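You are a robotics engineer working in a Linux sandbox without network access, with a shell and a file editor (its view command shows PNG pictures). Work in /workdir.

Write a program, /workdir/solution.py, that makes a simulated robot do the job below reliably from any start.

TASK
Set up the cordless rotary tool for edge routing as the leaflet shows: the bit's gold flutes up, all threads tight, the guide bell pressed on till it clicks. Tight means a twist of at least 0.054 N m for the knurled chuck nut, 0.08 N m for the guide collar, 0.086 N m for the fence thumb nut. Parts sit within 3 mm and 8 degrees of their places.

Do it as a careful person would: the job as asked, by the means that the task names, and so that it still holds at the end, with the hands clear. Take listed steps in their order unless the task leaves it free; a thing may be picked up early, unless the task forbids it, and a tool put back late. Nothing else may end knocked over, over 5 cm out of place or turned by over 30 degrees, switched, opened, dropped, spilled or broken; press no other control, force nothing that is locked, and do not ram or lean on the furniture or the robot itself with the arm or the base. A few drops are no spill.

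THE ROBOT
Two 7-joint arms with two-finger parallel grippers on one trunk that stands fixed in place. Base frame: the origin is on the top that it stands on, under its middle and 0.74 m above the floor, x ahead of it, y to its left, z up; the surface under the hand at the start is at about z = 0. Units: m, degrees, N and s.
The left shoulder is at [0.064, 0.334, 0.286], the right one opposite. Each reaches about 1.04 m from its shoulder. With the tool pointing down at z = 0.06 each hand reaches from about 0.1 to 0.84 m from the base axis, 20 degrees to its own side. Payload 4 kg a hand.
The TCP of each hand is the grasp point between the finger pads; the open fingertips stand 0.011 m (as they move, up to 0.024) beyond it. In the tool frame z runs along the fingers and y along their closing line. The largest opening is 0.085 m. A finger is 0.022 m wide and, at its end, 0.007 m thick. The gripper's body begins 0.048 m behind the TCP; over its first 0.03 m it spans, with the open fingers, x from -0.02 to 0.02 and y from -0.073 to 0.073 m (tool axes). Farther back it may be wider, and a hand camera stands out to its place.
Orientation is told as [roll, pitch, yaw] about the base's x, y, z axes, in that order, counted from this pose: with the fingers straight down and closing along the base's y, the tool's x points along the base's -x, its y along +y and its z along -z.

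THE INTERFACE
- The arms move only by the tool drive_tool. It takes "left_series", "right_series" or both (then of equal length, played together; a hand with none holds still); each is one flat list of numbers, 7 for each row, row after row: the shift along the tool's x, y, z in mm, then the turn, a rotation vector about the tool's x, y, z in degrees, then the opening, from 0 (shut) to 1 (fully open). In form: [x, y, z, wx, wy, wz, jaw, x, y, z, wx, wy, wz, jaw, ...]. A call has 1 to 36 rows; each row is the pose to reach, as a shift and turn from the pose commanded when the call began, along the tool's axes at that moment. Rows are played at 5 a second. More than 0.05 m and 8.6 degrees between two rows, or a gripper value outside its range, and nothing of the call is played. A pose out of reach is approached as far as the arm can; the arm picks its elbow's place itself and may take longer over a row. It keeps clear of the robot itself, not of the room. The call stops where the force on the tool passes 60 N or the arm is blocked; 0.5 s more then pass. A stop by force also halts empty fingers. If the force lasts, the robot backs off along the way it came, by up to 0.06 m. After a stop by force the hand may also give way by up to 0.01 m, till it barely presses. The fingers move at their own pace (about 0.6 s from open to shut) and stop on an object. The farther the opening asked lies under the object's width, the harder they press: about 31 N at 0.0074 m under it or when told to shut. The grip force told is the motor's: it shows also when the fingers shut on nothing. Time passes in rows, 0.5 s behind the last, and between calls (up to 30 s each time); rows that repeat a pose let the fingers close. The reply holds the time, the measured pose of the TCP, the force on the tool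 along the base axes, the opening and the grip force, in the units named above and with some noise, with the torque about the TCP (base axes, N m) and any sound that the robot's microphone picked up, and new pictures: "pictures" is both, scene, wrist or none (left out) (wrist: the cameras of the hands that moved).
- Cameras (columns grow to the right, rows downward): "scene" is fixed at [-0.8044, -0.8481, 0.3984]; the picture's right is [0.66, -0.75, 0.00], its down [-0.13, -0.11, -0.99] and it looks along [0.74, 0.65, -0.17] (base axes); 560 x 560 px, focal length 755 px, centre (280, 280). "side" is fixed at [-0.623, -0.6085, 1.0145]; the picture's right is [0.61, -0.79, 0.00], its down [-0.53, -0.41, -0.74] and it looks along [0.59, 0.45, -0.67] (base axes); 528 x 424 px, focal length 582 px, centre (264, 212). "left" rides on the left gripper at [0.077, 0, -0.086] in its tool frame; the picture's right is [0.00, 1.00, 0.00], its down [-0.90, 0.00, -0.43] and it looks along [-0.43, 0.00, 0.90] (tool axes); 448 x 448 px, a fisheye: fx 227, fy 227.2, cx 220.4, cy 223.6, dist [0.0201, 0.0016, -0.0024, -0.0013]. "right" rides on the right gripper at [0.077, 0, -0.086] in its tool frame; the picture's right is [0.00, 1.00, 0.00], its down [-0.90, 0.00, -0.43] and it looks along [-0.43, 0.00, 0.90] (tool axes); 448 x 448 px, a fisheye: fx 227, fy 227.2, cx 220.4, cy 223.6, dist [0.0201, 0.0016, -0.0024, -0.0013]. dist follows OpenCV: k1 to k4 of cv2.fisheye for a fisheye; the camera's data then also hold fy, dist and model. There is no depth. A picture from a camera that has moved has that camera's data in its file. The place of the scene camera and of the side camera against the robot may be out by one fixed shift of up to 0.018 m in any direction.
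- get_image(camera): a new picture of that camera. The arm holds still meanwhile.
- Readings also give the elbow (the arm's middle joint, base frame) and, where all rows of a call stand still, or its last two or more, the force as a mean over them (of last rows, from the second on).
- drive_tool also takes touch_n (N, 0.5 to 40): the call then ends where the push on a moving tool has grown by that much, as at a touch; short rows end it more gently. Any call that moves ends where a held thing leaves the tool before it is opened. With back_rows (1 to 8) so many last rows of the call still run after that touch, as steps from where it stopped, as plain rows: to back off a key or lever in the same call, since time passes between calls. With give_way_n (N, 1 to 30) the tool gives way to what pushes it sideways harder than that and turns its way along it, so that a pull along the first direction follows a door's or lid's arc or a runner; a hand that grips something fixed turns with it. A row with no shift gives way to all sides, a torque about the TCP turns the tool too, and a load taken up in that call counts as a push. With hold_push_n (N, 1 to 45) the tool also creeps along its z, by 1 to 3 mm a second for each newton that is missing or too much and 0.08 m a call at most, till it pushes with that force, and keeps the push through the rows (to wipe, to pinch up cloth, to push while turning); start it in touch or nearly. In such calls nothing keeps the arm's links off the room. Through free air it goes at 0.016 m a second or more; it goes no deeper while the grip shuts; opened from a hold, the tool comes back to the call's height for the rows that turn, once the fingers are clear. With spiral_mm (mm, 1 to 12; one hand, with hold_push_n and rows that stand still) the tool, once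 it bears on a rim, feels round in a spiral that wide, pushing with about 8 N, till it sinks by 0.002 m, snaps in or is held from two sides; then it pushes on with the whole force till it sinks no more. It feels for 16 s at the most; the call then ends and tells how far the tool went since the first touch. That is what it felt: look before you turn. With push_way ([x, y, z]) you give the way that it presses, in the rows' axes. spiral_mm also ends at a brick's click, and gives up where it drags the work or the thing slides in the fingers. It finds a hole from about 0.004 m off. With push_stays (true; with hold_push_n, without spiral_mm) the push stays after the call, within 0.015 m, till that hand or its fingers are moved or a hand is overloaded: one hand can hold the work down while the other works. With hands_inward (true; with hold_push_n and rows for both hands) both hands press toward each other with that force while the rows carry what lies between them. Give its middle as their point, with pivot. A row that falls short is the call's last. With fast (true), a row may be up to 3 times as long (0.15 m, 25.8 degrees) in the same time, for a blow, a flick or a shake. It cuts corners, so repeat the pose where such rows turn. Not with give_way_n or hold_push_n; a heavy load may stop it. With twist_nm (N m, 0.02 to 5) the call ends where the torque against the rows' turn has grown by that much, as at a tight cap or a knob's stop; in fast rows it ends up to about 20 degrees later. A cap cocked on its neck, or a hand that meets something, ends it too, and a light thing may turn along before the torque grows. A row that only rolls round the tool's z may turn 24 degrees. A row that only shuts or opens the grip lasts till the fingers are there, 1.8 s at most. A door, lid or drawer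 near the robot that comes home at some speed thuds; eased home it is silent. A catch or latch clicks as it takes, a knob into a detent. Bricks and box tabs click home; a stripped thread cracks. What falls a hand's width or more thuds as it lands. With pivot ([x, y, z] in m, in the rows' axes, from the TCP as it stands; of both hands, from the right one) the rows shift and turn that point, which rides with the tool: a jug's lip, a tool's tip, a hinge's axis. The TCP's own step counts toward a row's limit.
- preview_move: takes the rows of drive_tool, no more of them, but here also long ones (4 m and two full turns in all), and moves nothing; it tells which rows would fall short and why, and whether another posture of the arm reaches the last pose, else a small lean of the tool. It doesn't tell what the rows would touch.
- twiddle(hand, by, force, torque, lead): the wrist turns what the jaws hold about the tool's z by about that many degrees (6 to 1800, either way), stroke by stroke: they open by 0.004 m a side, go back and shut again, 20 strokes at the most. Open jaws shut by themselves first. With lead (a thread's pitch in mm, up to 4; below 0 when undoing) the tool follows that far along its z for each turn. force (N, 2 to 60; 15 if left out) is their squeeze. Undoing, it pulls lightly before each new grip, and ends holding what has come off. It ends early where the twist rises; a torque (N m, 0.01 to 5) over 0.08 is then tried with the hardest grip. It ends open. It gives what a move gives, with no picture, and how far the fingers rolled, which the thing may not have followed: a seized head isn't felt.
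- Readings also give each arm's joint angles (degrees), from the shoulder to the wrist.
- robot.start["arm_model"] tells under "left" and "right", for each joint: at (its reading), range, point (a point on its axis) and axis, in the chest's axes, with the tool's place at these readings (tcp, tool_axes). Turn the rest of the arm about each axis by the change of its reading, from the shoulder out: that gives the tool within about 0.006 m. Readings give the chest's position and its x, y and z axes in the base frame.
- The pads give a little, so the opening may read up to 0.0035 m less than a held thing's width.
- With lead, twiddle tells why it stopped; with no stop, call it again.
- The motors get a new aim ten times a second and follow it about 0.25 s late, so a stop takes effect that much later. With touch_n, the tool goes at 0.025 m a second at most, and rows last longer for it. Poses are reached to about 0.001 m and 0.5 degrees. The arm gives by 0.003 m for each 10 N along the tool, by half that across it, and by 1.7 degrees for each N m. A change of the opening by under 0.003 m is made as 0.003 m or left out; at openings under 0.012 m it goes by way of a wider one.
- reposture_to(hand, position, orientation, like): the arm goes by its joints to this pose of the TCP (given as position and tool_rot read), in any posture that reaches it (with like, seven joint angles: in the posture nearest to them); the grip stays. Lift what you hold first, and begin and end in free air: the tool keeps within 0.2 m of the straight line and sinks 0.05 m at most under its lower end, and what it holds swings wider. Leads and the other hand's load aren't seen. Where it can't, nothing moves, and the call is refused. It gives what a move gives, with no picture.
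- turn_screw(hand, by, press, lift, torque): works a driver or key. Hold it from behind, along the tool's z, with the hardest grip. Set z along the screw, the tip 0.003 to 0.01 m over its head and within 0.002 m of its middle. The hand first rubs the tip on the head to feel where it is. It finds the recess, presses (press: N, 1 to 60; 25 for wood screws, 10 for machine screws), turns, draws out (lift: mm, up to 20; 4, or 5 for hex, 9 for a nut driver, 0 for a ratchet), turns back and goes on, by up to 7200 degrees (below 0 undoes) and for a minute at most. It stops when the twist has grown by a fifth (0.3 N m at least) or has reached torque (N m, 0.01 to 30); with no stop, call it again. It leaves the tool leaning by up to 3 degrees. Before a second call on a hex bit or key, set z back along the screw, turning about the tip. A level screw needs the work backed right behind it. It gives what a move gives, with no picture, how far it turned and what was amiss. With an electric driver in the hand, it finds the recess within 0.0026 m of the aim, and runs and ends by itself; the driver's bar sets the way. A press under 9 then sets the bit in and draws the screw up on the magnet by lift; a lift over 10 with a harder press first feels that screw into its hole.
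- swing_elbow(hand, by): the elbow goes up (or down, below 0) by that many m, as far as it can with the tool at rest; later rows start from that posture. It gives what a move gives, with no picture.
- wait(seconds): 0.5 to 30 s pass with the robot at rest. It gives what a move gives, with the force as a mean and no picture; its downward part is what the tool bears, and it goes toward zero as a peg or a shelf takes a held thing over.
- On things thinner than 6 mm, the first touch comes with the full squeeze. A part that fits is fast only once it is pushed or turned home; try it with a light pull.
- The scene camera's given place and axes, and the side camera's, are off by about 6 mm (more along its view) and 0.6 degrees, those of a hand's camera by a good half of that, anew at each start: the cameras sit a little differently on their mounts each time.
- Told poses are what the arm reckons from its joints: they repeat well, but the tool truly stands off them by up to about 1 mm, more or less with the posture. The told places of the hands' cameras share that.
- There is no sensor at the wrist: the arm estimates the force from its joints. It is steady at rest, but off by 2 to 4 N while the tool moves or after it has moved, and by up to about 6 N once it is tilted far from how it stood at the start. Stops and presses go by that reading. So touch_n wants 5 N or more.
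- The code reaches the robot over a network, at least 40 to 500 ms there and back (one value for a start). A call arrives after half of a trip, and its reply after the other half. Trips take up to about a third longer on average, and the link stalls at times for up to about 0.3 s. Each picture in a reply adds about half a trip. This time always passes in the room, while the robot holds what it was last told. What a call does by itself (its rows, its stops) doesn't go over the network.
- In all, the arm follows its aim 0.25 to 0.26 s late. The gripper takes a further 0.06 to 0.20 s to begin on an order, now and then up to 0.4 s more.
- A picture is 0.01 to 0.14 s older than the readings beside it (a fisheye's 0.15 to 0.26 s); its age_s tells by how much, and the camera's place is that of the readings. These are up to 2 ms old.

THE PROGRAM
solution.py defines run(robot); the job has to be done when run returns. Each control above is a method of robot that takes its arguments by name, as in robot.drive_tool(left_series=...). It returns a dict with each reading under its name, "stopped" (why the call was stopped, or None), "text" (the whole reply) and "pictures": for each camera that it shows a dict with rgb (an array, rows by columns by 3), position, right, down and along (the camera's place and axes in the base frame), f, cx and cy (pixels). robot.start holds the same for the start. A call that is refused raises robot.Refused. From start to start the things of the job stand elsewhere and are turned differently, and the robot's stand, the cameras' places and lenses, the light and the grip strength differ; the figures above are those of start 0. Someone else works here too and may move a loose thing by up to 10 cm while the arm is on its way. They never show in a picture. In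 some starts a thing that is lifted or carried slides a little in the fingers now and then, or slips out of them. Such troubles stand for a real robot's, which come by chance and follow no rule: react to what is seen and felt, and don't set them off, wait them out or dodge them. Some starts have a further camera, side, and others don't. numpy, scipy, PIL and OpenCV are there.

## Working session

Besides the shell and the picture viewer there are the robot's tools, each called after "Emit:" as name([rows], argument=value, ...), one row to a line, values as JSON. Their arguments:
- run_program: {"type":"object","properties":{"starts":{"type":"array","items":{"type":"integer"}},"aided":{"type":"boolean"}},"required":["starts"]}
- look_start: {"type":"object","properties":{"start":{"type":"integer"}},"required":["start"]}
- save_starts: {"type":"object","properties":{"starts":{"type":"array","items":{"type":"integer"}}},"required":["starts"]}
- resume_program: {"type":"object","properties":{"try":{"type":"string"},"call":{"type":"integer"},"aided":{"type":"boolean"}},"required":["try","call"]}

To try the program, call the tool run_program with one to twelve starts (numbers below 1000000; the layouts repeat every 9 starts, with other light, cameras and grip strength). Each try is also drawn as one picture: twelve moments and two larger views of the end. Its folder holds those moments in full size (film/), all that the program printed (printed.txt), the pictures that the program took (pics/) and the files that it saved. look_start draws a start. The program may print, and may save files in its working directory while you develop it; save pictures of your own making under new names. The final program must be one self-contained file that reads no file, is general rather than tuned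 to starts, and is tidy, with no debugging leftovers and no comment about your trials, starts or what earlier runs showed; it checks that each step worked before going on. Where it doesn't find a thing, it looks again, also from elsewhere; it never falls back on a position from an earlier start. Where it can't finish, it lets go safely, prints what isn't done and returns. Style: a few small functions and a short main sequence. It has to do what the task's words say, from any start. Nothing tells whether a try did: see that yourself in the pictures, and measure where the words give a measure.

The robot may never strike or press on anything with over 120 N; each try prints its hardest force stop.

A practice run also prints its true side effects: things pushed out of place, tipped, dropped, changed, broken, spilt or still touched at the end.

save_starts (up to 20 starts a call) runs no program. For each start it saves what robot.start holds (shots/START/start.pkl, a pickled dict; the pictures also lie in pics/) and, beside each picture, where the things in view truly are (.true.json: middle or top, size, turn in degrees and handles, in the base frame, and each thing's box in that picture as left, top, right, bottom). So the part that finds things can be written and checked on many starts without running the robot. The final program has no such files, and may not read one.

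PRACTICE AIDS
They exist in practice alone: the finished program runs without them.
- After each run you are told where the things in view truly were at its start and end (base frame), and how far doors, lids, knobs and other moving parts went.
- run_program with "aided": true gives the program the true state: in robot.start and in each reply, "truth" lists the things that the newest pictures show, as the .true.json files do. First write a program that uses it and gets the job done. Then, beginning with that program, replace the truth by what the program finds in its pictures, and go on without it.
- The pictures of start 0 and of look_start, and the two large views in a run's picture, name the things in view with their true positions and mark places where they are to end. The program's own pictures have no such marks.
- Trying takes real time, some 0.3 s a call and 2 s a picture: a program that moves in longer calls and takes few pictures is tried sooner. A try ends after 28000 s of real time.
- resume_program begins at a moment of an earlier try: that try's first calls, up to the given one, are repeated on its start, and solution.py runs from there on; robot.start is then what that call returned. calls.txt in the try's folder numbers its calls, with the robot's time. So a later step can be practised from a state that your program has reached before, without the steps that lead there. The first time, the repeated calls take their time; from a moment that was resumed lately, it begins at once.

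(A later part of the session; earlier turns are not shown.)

```bash
cd /workdir && cat src/3_hand.py
```

```text
# ---------------------------------------------------------------- the hands

FULL_OPENING = 0.085
TRAVEL_Z = 0.29        # TCP height at which any held part clears the finished tool
HOVER_Z = 0.09         # TCP height at which open fingers clear every loose part
TOUCH_N = 8
WRIST_TURN = 152       # how far the heading may go to either side
POINTING_DOWN = np.diag([1.0, -1.0, -1.0])
FINGER_WIDTH = 22 * MM
FINGER_LENGTH = 24 * MM   # from the TCP to the shut fingertips
WRIST_BACK = 0.31         # from the TCP to the wrist's bend
UPPER_ARM, FOREARM = 0.421, 0.314
ELBOW_LIMIT = 0.32        # x from which the elbow is too near the window
HAND_BULK = np.array([    # spheres [x, y, z, radius] round the hand behind its fingers, in the tool's axes
    (0, -48, -58, 26), (0, 48, -58, 26), (75, 0, -95, 24), (50, -25, -165, 26), (50, 25, -165, 26),
    (0, 0, -105, 42), (0, 0, -150, 46), (0, 0, -195, 46), (0, 0, -240, 46), (0, 0, -285, 46)]) * MM


def with_lean(pose):
    return np.r_[pose, 0][:5]


def upright(pose):
    return np.r_[pose[:4], 0]


def tool_axes(pose):
    return spin(*pose[3:]) @ POINTING_DOWN


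def backed_off(pose, height):
    """The hand's pose drawn back along its fingers, to that height at least, but not far to the side."""
    pose = with_lean(pose)
    back = max(height - pose[2], 0)
    return shifted(pose, x=np.clip(back * np.tan(np.radians(pose[4])), -0.12, 0.12), z=back)


class Hand:
    def __init__(self, robot, side):
        self.robot, self.side = robot, side
        self.sign = 1 if side == "left" else -1
        self.shoulder = np.array([0.064, 0.334 * self.sign, 0.286])
        self.ahead = -80 * self.sign                   # the heading in the middle of the wrist's range
        self.facing = -90 if side == "left" else 180   # the heading for work on the tool
        self.mount = np.zeros(6)
        self.mount_weight = np.diag(1 / np.array([0.003, 0.003, 0.004, 0.006, 0.006, 0.006]))
        self.hold, self.jaw, self.sounds = None, FULL_OPENING, []
        self.read(robot.start)
        self.resume()

    def read(self, reply):
        self.text, self.stopped = reply["text"], reply["stopped"]
        self.position = np.array(reply[f"{self.side}_position"])
        turn = Rotation.from_euler("xyz", reply[f"{self.side}_tool_rot"], degrees=True)
        self.axes = turn.as_matrix() @ tool_axes([0, 0, 0, 180])
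        self.width = reply[f"{self.side}_grip_width"]
        self.push = reply[f"{self.side}_contact_force"][2]
        self.joints = reply[f"{self.side}_joint angles"]
        self.elbow = reply[f"{self.side}_elbow"]
        self.sounds += re.findall(r"heard: (.*)", self.text)

    def resume(self):
        """Takes the measured pose as the commanded one, as the robot does after a stop."""
        heading, lean = np.degrees(np.arctan2([self.axes[0, 1], -self.axes[2, 0]], -np.diag(self.axes)[1:]))
        self.aim = np.r_[self.position, wrapped(heading, self.ahead - self.sign * self.joints[6]), lean]
        self.aim_axes = self.axes

    def bulk(self, pose, jaw=None):
        """Spheres [x, y, z, radius] round the hand and arm at a pose; with an opening, round the fingers too."""
        fingers = [] if jaw is None else [(0, side * (jaw / 2 + aside), z, 0.012)
                                          for side in (-1, 1) for aside, z in ((0, 0.012), (0.01, -0.02))]
        spheres = np.vstack([*fingers, HAND_BULK])
        spheres[:, :3] = pose[:3] + spheres[:, :3] @ tool_axes(pose).T
        wrist = pose[:3] - WRIST_BACK * tool_axes(pose)[:, 2]
        return np.vstack([spheres, np.linspace([*wrist, 0.04], [*self.elbow_for(wrist), 0.09], 4)[1:]])

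    def elbow_for(self, wrist):
        """Where the raised elbow stands with the wrist at a place."""
        reach = np.linalg.norm(wrist - self.shoulder)
        way = (wrist - self.shoulder) / reach
        along = min((UPPER_ARM ** 2 - FOREARM ** 2 + reach ** 2) / (2 * reach), UPPER_ARM)
        up = ([0, 0, 1] - way[2] * way) / np.hypot(*way[:2])
        return self.shoulder + along * way + np.sqrt(UPPER_ARM ** 2 - along ** 2) * up

    def works_at(self, points):
        """Whether each point on the top is far enough from the arm's own foot for it to work there."""
        return np.linalg.norm((points - self.shoulder)[..., :2], axis=-1) > 0.28

    def can_turn_to(self, heading):
        return abs(wrapped(heading - self.ahead)) <= WRIST_TURN

    def stations(self, start, pose, stride, turn=8, lean=8):
        """Even steps from start to a pose, none of them over a stride, turn or lean."""
        goal = with_lean(placed(pose, heading=wrapped(pose[3], self.ahead)))
        count = max(np.linalg.norm(goal[:3] - start[:3]) / stride, np.hypot(*(goal - start)[3:] / [turn, lean]), 1)
        return list(np.linspace(start, goal, int(np.ceil(count)) + 1)[1:])

    def series(self, stations, jaw):
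        rows = [[*self.aim_axes.T @ (station[:3] - self.aim[:3]) / MM,
                 *Rotation.from_matrix(self.aim_axes.T @ tool_axes(station)).as_rotvec(degrees=True),
                 min(jaw / FULL_OPENING, 1)] for station in stations]
        return {f"{self.side}_series": np.ravel(rows).tolist()}

    def play(self, stations, **options):
        """Drives through the stations; False where the robot stopped or fell short."""
        if np.abs(self.aim_axes - tool_axes(self.aim)).max() > 0.008:  # knocked askew: first straighten up
            stations = [self.aim, *stations]
        for first in range(0, len(stations), 20):
            chunk = stations[first:first + 20]
            self.read(self.robot.drive_tool(**self.series(chunk, self.jaw), **options))
            if self.stopped or "out of reach" in self.text:
                self.resume()
                return False
            self.aim, self.aim_axes = chunk[-1], tool_axes(chunk[-1])
        return True

    def move(self, pose, stride=0.03):
        """Goes straight to a pose through free air; False where it fell short or was stopped."""
        return self.play(self.stations(self.aim, pose, stride))

    def go(self, pose, stride=0.03):
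        """Goes straight to a pose, minding the elbow, which swings out toward the window as the hand leans."""
        for part_way in self.stations(self.aim, pose, np.inf, np.inf, 10):
            if self.elbow[0] > 0.22 and abs(self.joints[2]) > 25:
                self.read(self.robot.swing_elbow(hand=self.side, by=0.15))
            start, elbow_limit = self.aim, max(ELBOW_LIMIT, self.elbow[0] + 0.01)
            arrived = self.move(part_way, stride) or ("blocked" not in self.text and self.move(part_way, stride))
            if not arrived or self.elbow[0] > elbow_limit:
                self.move(start)
                raise Unfinished(f"the {self.side} hand could not get to its place")

    def rise(self, height, stride=0.03):
        if self.aim[2] < height - MM:
            self.go(backed_off(self.aim, height), stride)

    def can_follow(self, path, jaw):
        wrists = [pose[:3] - WRIST_BACK * tool_axes(pose)[:, 2] for pose in path]
        if not all(0.23 < np.linalg.norm(wrist - self.shoulder) < 0.745 for wrist in wrists):
            return False
        stations = [self.aim]
        for pose in path:
            stations += self.stations(stations[-1], pose, 0.1, 30, 30)
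        reply = self.robot.preview_move(**self.series(stations[1:37], jaw))
        return "row" not in str(reply.get(f"{self.side} hand would fall short"))

    def ceilings(self, pose):
        """Heights for crossing over a place: the lower ones only far out, where the arm is stretched."""
        return (TRAVEL_Z, 0.2, 0.12) if apart(pose, self.shoulder) > 0.56 else (TRAVEL_Z,)

    def routes(self, pose):
        """Ways to a pose: back along the fingers, across, and down along the fingers; the highest first."""
        goal = with_lean(placed(pose, heading=wrapped(pose[3], self.ahead)))
        for leave, arrive in sorted(product(self.ceilings(self.aim), self.ceilings(goal)), key=sum, reverse=True):
            up, down = backed_off(self.aim, leave), backed_off(goal, arrive)
            between = placed((up + down) / 2, z=max(up[2], down[2]))
            yield [up, *([between] if leave != arrive else []), down, goal]
            if between[0] < 0.08 and leave != arrive:  # a raised elbow has no room beside the mast
                yield [up, np.r_[0.08, between[1:]], down, goal]

    def follow(self, route, stride=0.03):
        for pose in route:
            if np.abs((pose - self.aim) / [MM, MM, MM, 1, 1]).max() > 0.5:
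                self.go(pose, stride)
        if np.linalg.norm(self.position - self.aim[:3]) > 2 * MM:  # in free air, only a stop leaves such a gap
            self.aim = np.r_[self.position, self.aim[3:]]

    def travel(self, pose):
        routes = list(self.routes(pose))
        self.follow(next((route for route in routes if self.can_follow(route, self.jaw)), routes[0]))

    def grip(self, opening):
        self.jaw = opening
        self.play([self.aim] * 2)

    def settle(self, pose):
        """Goes to a pose exactly. The joints stick, so each correction comes from above."""
        self.go(pose, stride=0.015)
        aim = self.aim.copy()
        for _ in range(4):
            miss = pose[:2] - self.position[:2]
            if np.linalg.norm(miss) < 0.35 * MM:
                return
            aim[:2] += miss * (0.5 if np.linalg.norm(miss) < MM else 1)
            if not self.play([shifted(aim, z=rise) for rise in (3 * MM, 1.5 * MM, 0)]):
                raise Unfinished(f"the {self.side} hand met something")

    def ease(self, pose):
        """Goes slowly down to a pose, or until a touch that is felt twice: sticking joints can feel like one."""
        start, pose = self.aim, self.stations(self.aim, pose, 1)[-1]
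        while True:
            before = self.position[2]
            if self.play(self.stations(self.aim, pose, 1.5 * MM), touch_n=TOUCH_N):
                return
            self.aim = pose + (start - pose) * (self.position[2] - pose[2]) / (start[2] - pose[2])
            self.aim_axes = tool_axes(self.aim)
            if self.position[2] > before - 0.7 * MM:
                return

    def lower(self, distance):
        self.ease(shifted(self.aim, z=-distance))

    def twiddle(self, by, torque, lead):
        """Screws the held part on; returns the degrees rolled and whether the torque was reached."""
        self.read(self.robot.twiddle(hand=self.side, by=by, force=15, torque=torque, lead=lead))
        self.resume()
        self.jaw = self.width
        rolled = re.search(r"fingers rolled: (-?[\d.]+)", self.text)
        return float(rolled[1]) if rolled else 0.0, "rose to the torque" in self.text

    def reposture(self, x, y, heading, like):
        self.read(self.robot.reposture_to(hand=self.side, position=[x, y, 0.41],
                                          orientation=[0, 0, wrapped(heading + 180)], like=like))
        self.resume()

    def draw_in(self):
        """Leans the upper arm back, which draws the hand toward its shoulder and keeps the elbow from swinging."""
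        x, y, _ = self.shoulder + (self.position - self.shoulder) * 0.22 / apart(self.position, self.shoulder)
        self.reposture(x, y, self.aim[3], [self.joints[0], min(self.joints[1], -20), *self.joints[2:]])

    def make_ready(self):
        """Takes the elbow-up posture in front of the robot."""
        self.draw_in()
        self.reposture(0.23, 0.16 * self.sign, -130 * self.sign, [45, -18, 0, 92, 0, 105, 85])

    def park(self):
        """Stretches out to the side, clear of the other arm's work."""
        self.make_ready()
        self.reposture(0.06, 0.57 * self.sign, 0, [-90, -18, 0, 92, 0, 105, 90])
        self.reposture(0.06, 0.75 * self.sign, 0, [-90, 14, 0, 70, 0, 96, 90])

    def look(self):
        self.read(self.robot.wait(seconds=0.5))
        return View(self.robot.get_image(camera=self.side)["pictures"][self.side], self.mount)

    def triangulate(self, part, sightings, guess, slack):
        """A part's pose from (view, pose) sightings, its height being known to slack. Also refines the mount."""
        marks = circle(25, count=4) if part.turns else circle(0, count=1)
        seen = [(view, view.project(laid(marks, pose))) for view, pose in sightings]
        start = np.r_[self.mount, placed(sightings[-1][1], z=guess[2])]
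        unit = np.r_[[MM] * 9, 1]
        blur = 0.25 * len(marks) ** 0.5 * part.vague

        def errors(x):
            mount, pose = np.split(start + x * unit, [6])
            pixels = [view.remount(mount).project(laid(marks, pose)) - shown for view, shown in seen]
            return np.r_[np.ravel(pixels) / blur, self.mount_weight @ (mount - self.mount),
                         (pose[2] - guess[2]) / slack, x[9] / 30]

        fit = least_squares(errors, np.zeros(10))
        if np.abs(fit.fun).max() > 5:
            raise Unfinished(f"the views of the {part.name} disagree")
        spread = np.linalg.inv(fit.jac.T @ fit.jac)[:6, :6] * MM ** 2
        self.mount, pose = np.split(start + fit.x * unit, [6])
        self.mount_weight = np.linalg.cholesky(np.linalg.inv(spread)).T
        return pose
```

```bash
cd /workdir && sed -n 1,400p src/4_steps.py
```

```text
# ---------------------------------------------------------------- finding and measuring

SURVEYS = {  # pairs of hand poses from which the top is searched, the likeliest first
    "right": [[(0.19, 0.06, TRAVEL_Z, 180), (0.19, 0.18, TRAVEL_Z, 180)],
              [(0.18, 0.10, TRAVEL_Z, 90), (0.08, 0.10, TRAVEL_Z, 120)],
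              [(0.20, -0.04, TRAVEL_Z, 200), (0.20, 0.04, TRAVEL_Z, 130)]],
    "left": [[(0.09, -0.13, TRAVEL_Z, -90), (0.20, -0.13, TRAVEL_Z, -90)],
             [(0.14, -0.12, TRAVEL_Z, -170), (0.18, -0.22, TRAVEL_Z, -170)],
             [(0.22, -0.22, TRAVEL_Z, -60), (0.26, -0.27, TRAVEL_Z, -90)]]}


def look_from(hand, stations):
    views = []
    for station in stations:
        hand.move(station)
        views.append(hand.look())
    return views


def survey(hand, stations):
    with suppress(Unfinished):  # a view from short of there will do
        hand.travel(stations[0])
    return look_from(hand, stations)


def spot_standing(views, part, levels, heading, turn=180, allowed=None):
    """The best pose for a part that stands on one of the levels anywhere in a survey, and its score."""
    x, y, _ = np.mean([view.position for view in views], axis=0)
    return max((spot(views, part, np.r_[x, y, level + part.height, heading], 0.24, turn, allowed) for level in levels),
               key=lambda find: find[1])


def fixture_finds(hand, part, surveys, heading, turn):
    """Yields a fixture's rough pose from each survey that shows it, and that survey's views."""
    for stations in surveys:
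        views = survey(hand, stations)
        pose, score = spot_standing(views, part, [0.0], heading, turn)
        if score >= part.least:
            yield pose, views
    raise Unfinished(f"the {part.name} is nowhere to be seen")


def look_closely(hand, bench, place):
    """Two views from low over a place, with the hand on whichever side has room; none if it has no room."""
    for height, back, turn in product((0.1, 0.15, 0.2), (0.05, 0.11), (0, 45, -45, 90, -90, 135, -135, 180)):
        beside = shifted(np.r_[place[:2], height, wrapped(hand.facing + turn, hand.ahead), 0], x=-back)
        looks = [shifted(beside, turn=by) for by in (-35, 35)]
        route = bench.approach(hand, looks, looks[-1], FULL_OPENING)
        if route:
            hand.follow(route)
            return look_from(hand, looks)
    return []


def search_closely(hand, bench, part, views):
    """The shape and pose of a part that a survey leaves in doubt, as it may have fallen over; or None."""
    for place in suspects(views, part, partial(bench.may_be, hand, None)) if part in FALLEN else ():
        close = look_closely(hand, bench, place)
        found = close and sight_closely(close, part, place, bench.level)
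        if found:
            return found
    return None


def find_part(hand, bench, part, attempt):
    """A loose part's shape and pose, standing or fallen, and the survey that showed it."""
    surveys, levels = SURVEYS[hand.side], [0.0]
    if part in (COLLET, BIT, CHUCK_NUT):
        over = placed(bench.rack, 0.13)
        surveys = [[placed(shifted(over, x=x), heading=hand.facing) for x in (0.045, -0.025)]] + surveys
        levels = {COLLET: [RACK.height + MM, 0.0], BIT: [RACK.height], CHUCK_NUT: [RACK.height, 0.0]}[part]
    for stations in surveys[attempt // 2:] + surveys[:attempt // 2]:
        views = survey(hand, stations)
        pose, score = spot_standing(views, part, levels, hand.facing, allowed=partial(bench.may_be, hand, part))
        doubtful = score < part.least + (0.15 if attempt else 0)
        found = doubtful and search_closely(hand, bench, part, views)
        if found or score >= part.least:
            shape, pose = found or (part, pose)
            if not (shape.tilt or bench.is_on_rack(pose[:3])):
                pose = placed(pose, bench.level(pose[:3]) + part.height)
            return shape, pose, views
    raise Unfinished(f"the {part.name} is nowhere to be seen")


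def measure(hand, part, guess, stations, reach=8 * MM, slack=0.7 * MM):
    """A part's exact pose, from close looks at it."""
    views = look_from(hand, stations)
    if part is BIT:
        pose = cross_flutes(views, guess)
    else:
        sightings = [(view, sight(view, part, guess, reach)) for view in views]
        sightings = [sighting for sighting in sightings if sighting[1] is not None]
        pose = hand.triangulate(part, sightings, guess, slack) if len(sightings) >= min(2, len(views)) else None
    if pose is None:
        raise Unfinished(f"the {part.name} is not where it should be")
    return pose


def calibrate(hand, part, guess, height):
    """Measures a round face on the tool from five sides, which also shows how the camera sits."""
    for above in (placed(guess, height, hand.facing), placed(guess, height + 0.015, hand.facing - 20)):
        stations = [shifted(above, y=0.06 * hand.sign, z=0.05), *(shifted(above, turn=turn) for turn in (-45, 0, 45)),
                    shifted(above, z=0.06)]
        with suppress(Unfinished):
            hand.travel(stations[0])
            return measure(hand, part, guess, stations, reach=14 * MM, slack=0.3 * MM)
    raise Unfinished(f"the {part.name} cannot be measured")


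def sight_on_tool(hand, part, goal, within):
    """The pose of a part that is within a distance of its goal on the tool, or None. The hand is over the goal."""
    above = placed(goal, max(goal[2] + 0.035, 0.23), hand.facing)
    hand.rise(above[2])
    hand.grip(FULL_OPENING)
    for turns in ((-35, 35), (15, -50)):
        with suppress(Unfinished):
            looks = [shifted(above, turn=turn) for turn in turns]
            pose = measure(hand, ON_TOOL.get(part, part), goal, looks, reach=4 * MM, slack=2 * MM)
            if np.linalg.norm(pose[:3] - goal[:3]) < within and abs(pose[3] - goal[3]) < 6:
                return pose
    return None


def inspect(hand, part, goal):
    """The pose of a part on the tool, which must be close to its goal. The bit has play, the fence vague edges."""
    pose = sight_on_tool(hand, part, goal, {BIT: 3, FENCE: 4}.get(part, 2.5) * MM)
    if pose is None:
        raise Unfinished(f"the {part.name} does not sit in its place")
    return pose


# ---------------------------------------------------------------- keeping clear

class Bench:
    """The fixtures, and rounded boxes round all that the hands must stay clear of."""

    def __init__(self, shaft, rack):
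        self.shaft, self.rack = shaft, rack
        self.boxes, self.failed_grips = [], []
        pegs = [shifted(rack, x=x * MM, z=11 * MM)[:3] for x in (-50, 0, 50)]
        self.pegs = np.array(sorted(pegs, key=partial(apart, shaft)))  # the collet's and bit's sleeves, and a pin
        foot, origin = placed(shaft, z=0), np.zeros(4)
        self.add(foot, (0, 0, 23), (43, 43, 23))                  # the stand
        self.add(foot, (0, 0, 120), (0, 0, 60), 25)               # the tool
        self.add(origin, (520, 0, 500), (100, 1000, 500))         # the window
        self.add(origin, (0, 0, 15), (0, 0, 15), 52)              # the trunk's foot, its plate and its pole
        self.add(origin, (30, 0, 75), (40, 32, 18))
        self.add(origin, (0, 0, 180), (0, 0, 90), 22)
        for side in (-1, 1):                                      # the arms' feet
            self.add(origin, (60, 332 * side, 150), (0, 0, 150), 52)

    def add(self, pose, middle, half_size, rounding=0, tilt=0):
        axes = spin(pose[3], tilt)
        self.boxes.append((pose[:3] + axes @ middle * MM, axes, np.multiply(half_size, MM), rounding * MM))

    def add_leaflet(self, views, y):
        """Adds the leaflet that the views show standing behind the rack's row, at about that y."""
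        pose, _ = spot(views, LEAFLET, np.r_[self.rack[0] + 0.06, y, 0, 0, 27], 0.1, turn=15)
        self.add(pose, (100, 0, 150), (100, 212, 150), 3, pose[4])

    @contextmanager
    def minding(self, *box):
        """Keeps clear of one more box for a while."""
        index = len(self.boxes)
        self.add(*box)
        yield
        del self.boxes[index]

    def distance(self, points):
        return np.min([np.linalg.norm(np.maximum(np.abs((points - middle) @ axes) - half_size, 0), axis=-1) - rounding
                       for middle, axes, half_size, rounding in self.boxes], axis=0)

    def may_be(self, hand, standing, points):
        """Whether a part that a hand can fetch could be at each point, standing or (with None for it) fallen."""
        beside = [np.linalg.norm((points - sleeve)[..., :2], axis=-1) > 7 * MM for sleeve in self.pegs[:2]]
        free = np.all([self.distance(np.minimum(points, [1, 1, 0.02])) > MM, hand.works_at(points), *beside], axis=0)
        return self.is_on_rack(points) & (standing in (COLLET, BIT)) | free & (standing is not BIT)

    def is_mostly_bare(self, points):
        return (self.distance(points) > 0.02) & is_within(points, self.shaft, (0.35, 0.17))

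    def peg_gap(self, part, grip):
        """How far the fingers stay off the rack's pegs as they come down to a grip pose and shut."""
        x, y, z = ((self.pegs - grip[:3]) @ tool_axes(grip)).T
        beside = np.max([abs(x) - FINGER_WIDTH / 2, part.width / 2 - abs(y), abs(y) - part.jaw / 2 - 8 * MM], axis=0)
        return np.maximum(beside - 3.5 * MM, z - FINGER_LENGTH).min()

    def has_failed(self, grip):
        return any((np.abs(grip - failed) < [0.005, 0.005, 0.01, 25, 5]).all() for failed in self.failed_grips)

    def is_on_rack(self, points):
        return is_within(points, self.rack, (0.085, 0.02))

    def level(self, points):
        """The height of what is under each point: the rack, the stand's foot plate or the bare top."""
        return RACK.height * self.is_on_rack(points) + 6 * MM * is_within(points, self.shaft, (0.065, 0.041))

    def clearance(self, hand, path, jaw=None):
        poses = np.vstack([path[-1], *(np.linspace(a, b, 10) for a, b in zip(path, path[1:]))])
        spheres = np.vstack([hand.bulk(pose, jaw) for pose in poses])
        return (self.distance(spheres[:, :3]) - spheres[:, 3]).min()

    def approach(self, hand, path, grip, jaw, margin=4 * MM):
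        """A clear route to the start of a path that ends over a grip pose, or None."""
        if all(hand.can_turn_to(pose[3]) for pose in path) and self.clearance(hand, [path[-1], grip], jaw) > margin:
            for route in hand.routes(path[0]):
                if (self.clearance(hand, route[-2:] + path, hand.jaw) > margin
                        and hand.can_follow(route + path + [grip], jaw)):
                    return route
        return None


def crowding(hand, clutter, pose, tallest=0.037):
    """The most clutter under any piece of the hand that comes low enough to meet a loose part."""
    return max((clutter.under(sphere, np.linspace(-0.02, 0.02, 9))
                for sphere in hand.bulk(pose) if sphere[2] - sphere[3] < tallest), default=0)


def tip_depth(lean):
    """How far the fingertips' lower corners reach below the TCP."""
    return FINGER_LENGTH * np.cos(np.radians(lean)) + FINGER_WIDTH / 2 * abs(np.sin(np.radians(lean)))


def tilt_along(pose, heading):
    """How far a part is tipped toward a heading, once the fingers have squared it."""
    return with_lean(pose)[4] * np.sign(np.cos(np.radians(heading - pose[3])))


def grip_pose(part, pose, heading, lean):
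    """Where the hand stands to grip a standing part. When it leans, its fingertips' corners hold the part."""
    edge = np.copysign(FINGER_WIDTH / 2, lean)
    spot_held = placed(shifted(pose, x=part.ahead, z=part.reach - FINGER_LENGTH), heading=heading)
    corner = shifted(spot_held, x=edge * np.cos(np.radians(2 * lean)))
    return np.r_[corner[:3] - tool_axes([*corner, lean]) @ [edge, 0, FINGER_LENGTH], heading, lean]


def fallen_grip(bench, part, pose, least_bite, heading, lean, slide=None):
    """Where the hand stands to grip a fallen part, or None if the fingertips cannot get far enough round it there.

    The grip is slid along the part (a short one: along the pads), or else leaves its foot free for standing on.
    """
    axes = spin(*pose[3:])
    pinch = pose[:3] + axes @ [part.ahead, part.aside, part.reach]
    pinch += (slide or 0) * (axes[:, 2] if part.askew < 90 else spin(heading)[:, 0])
    tcp = pinch + [0, 0, max(tip_depth(lean) - max(part.lies, 6 * MM), 0)]
    if slide is None:
        lowest = (tcp - pose[:3]) @ axes[:, 2] + part.height - tip_depth(lean - tilt_along(pose, heading))
        tcp += axes[:, 2] * max(part.floor - lowest, 0)
    tips = block(np.linspace(-11, 11, 5), np.linspace(-1, 1, 7) * (part.jaw / 2 / MM + 8), [FINGER_LENGTH / MM])
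    tips = tips @ tool_axes([*tcp, heading, lean]).T
    tcp[2] = max(tcp[2], *bench.level(tcp + tips) - tips[:, 2])
    bite = pinch[2] - tcp[2] + tip_depth(lean)  # flat fingertips ride over a thin part, their corners don't
    return np.r_[tcp, heading, lean] if bite > max(least_bite, 0 if lean else 3 * MM) else None


def grip_cost(hand, bench, part, pose, clutter, grip):
    """How little room a grip leaves the fingers, the camera and the hand, and how far it turns the wrist."""
    pads = (part.width / 2 + np.arange(5, 15, 3) * MM) * [[-1], [1]]
    room = bench.clearance(hand, [backed_off(grip, 0.12), grip], part.jaw)
    return (4 * clutter.under(placed(pose, heading=grip[3]), np.arange(-12, 13, 4) * MM, pads.ravel())
            + clutter.under(grip, np.arange(50, 101, 10) * MM, np.arange(-40, 41, 10) * MM)
            + 60 * max(0.03 - room, 0) + 2 * max(4 - bench.peg_gap(part, grip) / MM, 0)
            + abs(grip[3] - hand.facing) / 180)


def standing_grips(hand, part, pose):
    """Sets of poses in which a standing part can be gripped: upright ones first, then ever more leaning ones."""
    for leans in ((0,), (15, -15), (25, -25), (35, -35)):
        step = 15 if not part.turns else 90 if part is FENCE and leans[0] else 360
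        headings = wrapped(pose[3] + np.arange(0, 360, step), hand.ahead)
        yield [grip_pose(part, pose, heading, lean) for heading, lean in product(headings, leans)
               if part.turns or abs(heading - hand.facing) <= 135]


def righting_grips(hand, bench, part, pose, clutter, most_crowding):
    """The poses in which a fallen part can be gripped so that the hand can then turn it upright."""
    grips = [fallen_grip(bench, part, pose, 1.5 * MM, wrapped(pose[3] + turn, hand.ahead), lean)
             for turn, lean in zip((0, 180), part.leans) if pose[4] == part.tilt]
    return [grip for grip in grips if grip is not None and crowding(hand, clutter, grip) < most_crowding]


def fallen_grips(hand, bench, part, pose, clutter):
    """Sets of poses in which a fallen part can be gripped: those that can right it first, then ones to move it by."""
    yield righting_grips(hand, bench, part, pose, clutter, 0.25)
    for bite, lean, turn in product((3 * MM, 1.5 * MM), (0, 27, 38), np.arange(0, part.askew + 1, 15)):
        headings = {*wrapped(pose[3] + np.array([turn, -turn, 180 + turn, 180 - turn]), hand.ahead)}
        grips = [fallen_grip(bench, part, pose, bite, *way) for way in product(headings, {lean, -lean}, part.slides)]
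        yield [grip for grip in grips if grip is not None]


def hover_over(part, grip):
    return backed_off(grip, max(HOVER_Z, grip[2] + (0.05 if part.tilt else 0.035)))


def way_to(hand, bench, part, grip, margin):
    """The poses from which the hand looks at a part before it grips it, and a clear route there; or None."""
    hover = hover_over(part, grip)
    if part.tilt:
        choices = [[upright(hover)]]
    else:
        choices = [[shifted(hover, turn=by) for by in turns] for turns in ((-35, 35), (60, 0), (-60, 0)) if not grip[4]]
    for looks in [*choices, [hover]]:
        route = bench.approach(hand, [*looks, hover], grip, part.jaw, margin)
        if route:
            return looks, route
    return None


def plan_grip(hand, bench, part, pose, clutter):
    """The pose for gripping a part, the poses from which the hand looks at it first, and the route there."""
    choices = fallen_grips(hand, bench, part, pose, clutter) if part.tilt else standing_grips(hand, part, pose)
    for margin, grips in product((4 * MM, -MM), choices):  # the spheres round the hand have some room to spare
        grips = [grip for grip in grips if hand.can_turn_to(grip[3]) and not bench.has_failed(grip)]
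        for grip in sorted(grips, key=lambda grip: grip_cost(hand, bench, part, pose, clutter, grip))[:8]:
            way = way_to(hand, bench, part, grip, margin)
            if way:
                return grip, *way
    bench.failed_grips.clear()
    raise Unfinished(f"the {part.name} is where the hand cannot get at it")


# ---------------------------------------------------------------- picking up and putting in

PECKS = [0.33 * MM * count ** 0.5 * np.array([np.cos(2.4 * count), np.sin(2.4 * count)]) for count in range(90)]


@dataclass
class Hold:
    """A part in the hand."""
    part: Part
    origin: np.ndarray    # where it was, with the hand's heading and its tilt toward that
    point: np.ndarray     # the part's own origin, in the tool's axes
    lean: float           # of the hand when the part is upright

    def hand_at(self, pose):
        """The hand's pose that puts the part at a pose."""
        lean = self.lean + with_lean(pose)[4]
        return np.r_[pose[:3] - tool_axes([*pose[:4], lean]) @ self.point, pose[3], lean]

    def frees_foot(self):
        """Whether the fingers leave a fallen part's foot free once it is turned upright."""
        tips = self.hand_at(np.r_[0, 0, self.part.height, 0])[2] - tip_depth(self.lean)
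        return abs(self.origin[4]) == self.part.tilt and abs(self.lean) < 66 and tips > self.part.floor - 1.5 * MM

    def can_stand(self):
        """Whether the hand can stand the part on the top."""
        return not self.part.tilt or (self.frees_foot() and -56 < self.lean < 36)


def held_pose(hand):
    return np.r_[hand.position + hand.axes @ hand.hold.point, hand.aim[3]]


def hold_at(hand, part, pose, origin):
    """The hold on a part that has a pose between the fingers, which centre it."""
    x, y, z = hand.axes.T @ (pose[:3] - hand.position)
    point = np.array([x, np.copysign(part.aside, y) if part.tilt else 0, z])
    return Hold(part, origin, point, hand.aim[4] - tilt_along(pose, hand.aim[3]))


def fits_grip(hand, part):
    return 0.75 * part.width - 1.5 * MM < hand.width < (part.jaw if part.tilt else part.width + 2.5 * MM)


def shows_at(view, part, pose):
    """Whether a part is still at a pose. One view does not tell it for the bit, nor for a fallen part."""
    if part is BIT or part.tilt:
        return True
    seen = sight(view, part, pose, 4 * MM)
    return seen is not None and apart(seen, pose) < 3.5 * MM


def feel_hold(hand):
    """Makes sure that the fingers have not shut on nothing."""
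    part = hand.hold.part
    if hand.width < 0.4 * part.width:
        hand.hold = None
        raise Unfinished(f"the {part.name} slipped out of the fingers")


def check_hold(hand):
    """Makes sure of the held part, and allows for a flat one that has slid or tipped between the fingers."""
    part, view, pose = hand.hold.part, hand.look(), held_pose(hand)
    feel_hold(hand)
    seen = sight_held(view, part, pose) if part.turns and not part.solids else None
    if not (fits_grip(hand, part) and (seen is not None or shows_at(view, part, pose))):
        raise Unfinished(f"the {part.name} has slid in the fingers")
    if seen is not None and (part.tilt or np.linalg.norm(seen[:3] - pose[:3]) > 3.5 * MM or abs(seen[4]) > 2.5):
        hand.hold = hold_at(hand, part, seen, hand.hold.origin)


def close_on(hand, part, grip):
    """Shuts the fingers at a grip pose and returns the width that they hold."""
    hand.grip(part.jaw)
    hand.settle(grip)
    hand.grip(0)
    return hand.width
```

```bash
cd /workdir && sed -n 400,800p src/4_steps.py
```

```text
def close_on_collet(hand, pose, grip):
    """Grips the collet's short head clear of its sleeve, and by two flats, where the grip is narrowest."""
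    widths = []
    for turn in (0, 22.5, 0):
        while close_on(hand, COLLET, grip_pose(COLLET, pose, grip[3] + turn, grip[4])) > COLLET.width + 1.5 * MM:
            if hand.aim[2] > grip[2] + 3 * MM:
                return
            pose = shifted(pose, z=MM)
        widths.append(hand.width)
        if len(widths) == 2 and widths[1] <= widths[0]:
            return


def take(hand, bench, part, pose, grip):
    """Closes the fingers on a part that the hand hovers over. Round one that lies, they press on the top meanwhile."""
    lying = part.tilt == 90
    hand.go(backed_off(grip, hand.aim[2]))
    hand.grip(part.jaw)
    hand.go(backed_off(grip, max(pose[2] + 0.033, grip[2] + 0.012)))
    if not shows_at(hand.look(), part, pose):
        raise Unfinished(f"the {part.name} has been moved")
    bench.failed_grips.append(grip)
    if lying:
        hand.settle(shifted(grip, z=5 * MM))
    hand.ease(shifted(grip, z=-6 * MM) if lying else grip)
    if hand.position[2] > grip[2] + 3 * MM:
        raise Unfinished(f"something is in the way beside the {part.name}")
    if lying:
        hand.move(shifted(hand.aim, z=-1.5 * MM))
        hand.grip(0)
    elif part is COLLET:
        close_on_collet(hand, pose, grip)
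    else:
        close_on(hand, part, grip)
    if not fits_grip(hand, part):
        hand.grip(part.jaw)
        raise Unfinished(f"the fingers missed the {part.name}")
    bench.failed_grips.pop()
    hand.hold = hold_at(hand, part, pose, np.r_[pose[:3], hand.aim[3], tilt_along(pose, hand.aim[3])])


def carry(hand, bench, above):
    """Carries the held part low across the top, and lifts it only beside the tool."""
    over = np.r_[above[:3], hand.aim[3:]]
    for low in np.linspace(placed(over, z=hand.aim[2]), hand.aim, 25):
        route = [low, placed(low, z=above[2]), over, placed(over, heading=above[3]), above]
        if (apart(low, bench.shaft) > 0.08 + hand.hold.part.width
                and bench.clearance(hand, [hand.aim, *route[:2]], hand.width) > 8 * MM
                and hand.can_follow(route, hand.jaw)):
            return hand.follow(route)
    hand.travel(above)


def seating(hand, bench, part, goal):
    """The goal for the held part, with a heading that suits the hand; None if it has to be gripped anew first."""
    hold = hand.hold
    goal = placed(goal, goal[2] + hold.part.height - part.height, goal[3] if part.turns else hand.facing)
    if not hold.part.tilt:
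        return goal if abs(hand.aim[4]) < 2 else None
    if not hold.frees_foot() or (part.turns and (hold.part.aside or hold.origin[4] < 0)):
        return None
    for turn in [0] if part.turns else sorted(range(-300, 301, 15), key=abs):
        path = [hold.hand_at(shifted(goal, z=rise, turn=turn)) for rise in (0.09, 0)]
        if (hand.can_turn_to(path[0][3]) and bench.clearance(hand, path) > 0.015
                and hand.can_follow([upright(path[0]), *path], hand.jaw)):
            return shifted(goal, turn=turn)
    return None


def peck(hand, goal, height):
    """Lowers the held part from a height over a goal until it rests; returns how far short of the goal that is."""
    hand.go(placed(hand.aim, z=hand.hold.hand_at(goal)[2] + height))
    hand.settle(hand.hold.hand_at(shifted(goal, z=height)))
    hand.lower(height + 4 * MM)
    feel_hold(hand)
    return held_pose(hand)[2] - goal[2]


def feel_into_place(hand, goal, entry):
    """Lowers the held part from entry above its goal until it rests there, feeling round where it catches."""
    height = entry + 4 * MM
    for x, y in np.multiply(PECKS, 1 + hand.hold.part.width / 0.04):
        short = peck(hand, shifted(goal, x, y), height)
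        if short < max(1.8 * MM, 0.3 * min(entry, 0.02)):
            return True
        height = short + 3 * MM
    return False


def feel_into_collet(hand, goal, entry):
    """The bit may have slid or tipped unseen. If it stops short, it has to sink far below a touch of the rim."""
    height, rim = entry + 0.02, 0
    if peck(hand, goal, height) < 2.5 * MM:
        return True
    for x, y in [(0, 2.5 * MM), *np.multiply(PECKS, (2, 0.8))]:
        short = peck(hand, shifted(goal, x, y), height)
        if short < rim - 0.8 * entry:
            return True
        rim = short if short > rim - 2 * MM else rim
        height = max(rim, entry) + 3 * MM
    return False


def seat(hand, bench, part, goal, entry):
    """Carries the held part over its goal, puts it in and lets go."""
    above = entry + (0.032 if part is BIT else 0.016) + (0.013 if hand.hold.part.tilt else 0)
    carry(hand, bench, hand.hold.hand_at(shifted(goal, z=above)))
    check_hold(hand)
    if not (feel_into_collet if part is BIT else feel_into_place)(hand, goal, entry):
        raise Unfinished(f"the {part.name} will not go in")
    let_go(hand)
    stand_up(hand)


def let_go(hand):
    hand.grip(hand.width + 0.01)
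    hand.hold = None


def stand_up(hand):
    """Lifts a leaning hand off what it has set down, and stands it upright."""
    if abs(hand.aim[4]) > 2:
        hand.go(shifted(hand.aim, z=0.08))
        hand.go(upright(hand.aim))


def put_back(hand):
    """Sets the held part down where it was, however it hangs in the fingers."""
    above = hand.hold.hand_at(shifted(hand.hold.origin, z=0.03))
    if apart(above, hand.aim) > 5 * MM:
        hand.travel(above)
    hand.settle(above)
    hand.lower(0.034)
    let_go(hand)


def free_spots(hand, bench, clutter):
    """Places on the bare top for the held part, the barest and nearest first."""
    origin, width = hand.hold.origin, hand.hold.part.width
    patch, steps = np.linspace(-1, 1, 11) * (width / 2 + 0.022), np.arange(-0.28, 0.29, 0.02)

    def cost(place):
        on_the_way = [clutter.under(point, patch) for point in np.linspace(origin, place, 12)]
        return 10 * on_the_way[-1] + apart(place, origin) * (1 + (5 if origin[4] else 50) * np.mean(on_the_way))

    places = [placed(origin + [x, y, 0, 0, 0], z=0.05) for x, y in product(steps, steps)]
    return sorted((place for place in places if 0.3 < apart(place, hand.shoulder) < 0.68
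                   and bench.distance(place[:3]) > 0.08 and clutter.under(place, patch) < 0.3), key=cost)


def ways_down(hand, spot_at):
    """Ways to set the held part down at a spot, standing if the hold allows it: its pose, and the hand's route."""
    hold, part = hand.hold, hand.hold.part
    tilt, back = 0 if hold.can_stand() else hold.origin[4], 180 * (hold.origin[4] < 0)
    headings = hand.ahead + np.arange(-150, 151, 20) if part.tilt else [hold.origin[3]]
    for heading in sorted(headings, key=lambda heading: abs(wrapped(heading + back - hand.facing))):
        down = hold.hand_at(np.r_[spot_at[:2], part.lies if tilt else part.height, heading, tilt])
        down[2] = max(down[2], tip_depth(down[4]))
        above = placed(down, z=hand.aim[2])
        turning = [np.r_[above[:3], hand.aim[3:]], upright(placed(above, heading=hand.aim[3])), upright(above)]
        yield np.r_[spot_at[:2], part.lies if tilt else 0, heading + back, part.tilt if tilt else 0], [
            *(turning if part.tilt else []), above, down]


def plan_set_down(hand, bench, clutter):
    """A clear route that takes the held part to the bare top, where the next grip can take it upright."""
    part = hand.hold.part
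    length, width = np.linspace(-1, 1, 11) * [[part.height if part.tilt else 0], [part.jaw / 2 + 0.01]]
    for tallest, spot_at in product((0.075, 0.037), free_spots(hand, bench, clutter)):
        for pose, route in ways_down(hand, spot_at):
            down = route[-1]
            if (clutter.under(pose, length, width) < 0.15 and crowding(hand, clutter, down, tallest) < 0.15
                    and bench.clearance(hand, [backed_off(down, 0.1), down], part.jaw) > 7 * MM
                    and bench.clearance(hand, [hand.aim, *route], hand.width) > 2 * MM
                    and (not pose[4] or any(way_to(hand, bench, part, grip, 0.015)
                                            for grip in righting_grips(hand, bench, part, pose, clutter, 0.1)))
                    and hand.can_follow([*route, route[-2], upright(route[-2])], hand.jaw)):
                return route
    raise Unfinished(f"there is no room to set the {part.name} down")


def set_aside(hand, bench, clutter):
    """Takes the held part to a free place. A standing one, held only by a corner, goes just above the top."""
    *route, down = plan_set_down(hand, bench, clutter)
    hand.follow(route, stride=0.015)
    feel_hold(hand)
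    hand.ease(shifted(down, z=-4 * MM))
    let_go(hand)
    stand_up(hand)


def draw_back(hand, bench, height):
    """Draws the hand back along its fingers, and stands it upright where there is room for that."""
    hand.rise(height, stride=0.015)
    if abs(hand.aim[4]) > 2 and bench.clearance(hand, [hand.aim, upright(hand.aim)], hand.width) > 4 * MM:
        hand.go(upright(hand.aim))


def pick(hand, bench, part, attempt):
    """Finds a part, standing or fallen, and lifts it. Returns the clutter round it."""
    draw_back(hand, bench, HOVER_Z)
    hand.rise(0.12)
    hand.grip(FULL_OPENING)
    shape, pose, views = find_part(hand, bench, part, attempt)
    clutter = Clutter(survey(hand, SURVEYS[hand.side][0]) if shape.tilt else views, pose, bench.is_mostly_bare)
    grip, looks, route = plan_grip(hand, bench, shape, pose, clutter)
    hand.follow(route)
    if not shape.tilt:
        guess, pose = pose, measure(hand, part, pose, looks)
        grip = grip_pose(part, pose, grip[3] + part.turns * wrapped(pose[3] - guess[3]), grip[4])
    take(hand, bench, shape, pose, grip)
    if shape.tilt:
        hand.go(shifted(hand.aim, z=0.01), stride=0.003)
        hand.go(hover_over(shape, grip), stride=0.015)
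        draw_back(hand, bench, 0)
    elif grip[4]:
        hand.go(shifted(hand.aim, z=5 * MM), stride=0.003)
    else:
        hand.go(shifted(hand.aim, z=0.03), stride=0.005)
        check_hold(hand)
    feel_hold(hand)
    return clutter


def bring(hand, bench, part, goal, entry, attempt):
    """Fetches a part and seats it. One that is held awkwardly is only set down in the open: then False."""
    clutter = pick(hand, bench, part, attempt)
    place = seating(hand, bench, part, goal)
    if place is None:
        set_aside(hand, bench, clutter)
    else:
        seat(hand, bench, part, place, entry)
    return place is not None


def recover(hand, part, goal):
    """Empties the hand after some trouble; True if the part rests at its goal all the same."""
    if hand.hold:
        put_back(hand)
    if hand.aim[2] < goal[2] - 0.03 or apart(hand.aim, goal) > 0.05:
        return False
    stand_up(hand)
    return sight_on_tool(hand, part, goal, 4.5 * MM) is not None


def fit(hand, bench, part, goal, entry, fasten=None):
    """Seats a part at its goal and has it fastened, which tells where it then belongs. Returns its pose there."""
    seated = False
    for attempt in range(12):
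        try:
            if seated or bring(hand, bench, part, goal, entry, attempt):
                return inspect(hand, part, fasten() if fasten else goal)
        except Unfinished as trouble:
            print(f"Trying again: {trouble}.")
            if seated and not fasten:
                break
            seated = recover(hand, part, goal)
    raise Unfinished(f"the {part.name} could not be put in its place")


# ---------------------------------------------------------------- the steps

def find_tool(hand):
    """Finds the tool in its stand and the rack of small parts."""
    surveys = [[(0.19, -0.08, TRAVEL_Z, 180), (0.19, 0.05, TRAVEL_Z, 180)]] + SURVEYS[hand.side]
    for stand, _ in fixture_finds(hand, STAND, surveys, -90, turn=45):
        with suppress(Unfinished):
            shaft = calibrate(hand, SHAFT, placed(stand, z=SHAFT.height), SHAFT.height + 0.03)
            break
    rack, views = next(fixture_finds(hand, RACK, SURVEYS[hand.side], shaft[3], turn=90))
    bench = Bench(shaft, fit_edges(views, RACK, rack, IN_PLAN[:, :4]))
    bench.add_leaflet(views, rack[1])
    return bench


def tighten(hand, part, goal, travel, lead, torque):
    """Screws a part down by travel to its goal, until a second try finds it tight too."""
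    over, turned = placed(goal, hand.aim[2], hand.facing), 0
    hand.go(over)
    hand.grip(part.jaw)
    for _ in range(8):
        hand.go(placed(goal, goal[2] + part.reach + max(travel - turned / 360 * lead * MM, 0), hand.aim[3]))
        rolled, tight = hand.twiddle(720, torque, lead)
        if tight and rolled < 15:
            return goal
        if hand.width < part.width / 2:
            break
        turned += rolled
    raise Unfinished(f"the {part.name} does not come tight")


def screw_on(hand, bench, part, goal, entry, travel, lead, torque):
    """Sets a part on its thread and tightens it."""
    return fit(hand, bench, part, shifted(goal, z=travel), entry,
               partial(tighten, hand, part, goal, travel, lead, torque))


def press_bell(hand, goal):
    """Presses the bell's ring down with both fingertips until it clicks."""
    hand.rise(goal[2] + 0.03)
    hand.grip(0.041)
    hand.settle(shifted(goal, z=0.028))
    for _ in range(20):
        if re.search("snap|click", " ".join(hand.sounds)):
            return goal
        if hand.push > 52:
            break
        hand.move(shifted(hand.aim, z=-2 * MM))
    raise Unfinished("the bell does not click")


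def assemble(left, right):
    """Does the leaflet's steps; yields each one's name before it begins."""
    yield "finding the tool"
    left.park()
    right.make_ready()
    bench = find_tool(right)
    shaft = bench.shaft
    yield "collet"
    with bench.minding(bench.rack, (0, 0, 28), (0, 0, 28), 3):  # the bit stands there meanwhile
        collet = fit(right, bench, COLLET, shifted(shaft, z=8 * MM), entry=12 * MM)
    yield "bit"
    tip = fit(right, bench, BIT, placed(collet, shaft[2] + 45 * MM), entry=21 * MM)
    yield "chuck nut"
    nut = screw_on(right, bench, CHUCK_NUT, placed((tip + shaft) / 2, shaft[2] + 13 * MM), entry=52 * MM,
                   travel=2.2 * MM, lead=0.8, torque=0.1)
    yield "guide collar"
    screw_on(right, bench, COLLAR, placed(nut, shaft[2] + 7.5 * MM), entry=67 * MM,
             travel=3.5 * MM, lead=2, torque=0.15)
    yield "guide bell"
    right.rise(0.35)
    right.park()
    bench.add_leaflet([right.look()], shaft[1] - 0.6)  # that of the next workplace
    left.make_ready()
    nut = calibrate(left, CHUCK_TOP, placed(nut, shaft[2] + 13 * MM), shaft[2] + 0.065)
    bell = shifted(nut, z=26.5 * MM)
    left.sounds.clear()
    bell = fit(left, bench, BELL, shifted(bell, z=MM), entry=0.06, fasten=partial(press_bell, left, bell))
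    bench.add(bell, (14, 0, 5), (43, 30, 20))
    yield "fence"
    fit(left, bench, FENCE, shifted(bell, x=32 * MM, z=10 * MM), entry=19 * MM)
    for name, y in (("first thumb nut", 20 * MM), ("second thumb nut", -20 * MM)):
        yield name
        screw_on(left, bench, THUMB_NUT, shifted(bell, 45 * MM, y, 24 * MM), entry=6 * MM,
                 travel=3.6 * MM, lead=0.7, torque=0.15)


def withdraw(hand):
    """Sets down what the hand may still hold, and lifts it clear."""
    try:
        if hand.hold:
            put_back(hand)
        hand.rise(0.35)
    except (Unfinished, hand.robot.Refused) as trouble:
        print(f"The {hand.side} hand stays where it is: {trouble}.")


def run(robot):
    left, right = Hand(robot, "left"), Hand(robot, "right")
    step = None
    try:
        for step in assemble(left, right):
            print(f"Step: {step}")
        print("Done: the tool is set up for edge routing.")
    except (Unfinished, robot.Refused) as trouble:
        print(f"Not done: {step}, and the steps after it ({trouble}).")
    for hand in (left, right):
        withdraw(hand)
```

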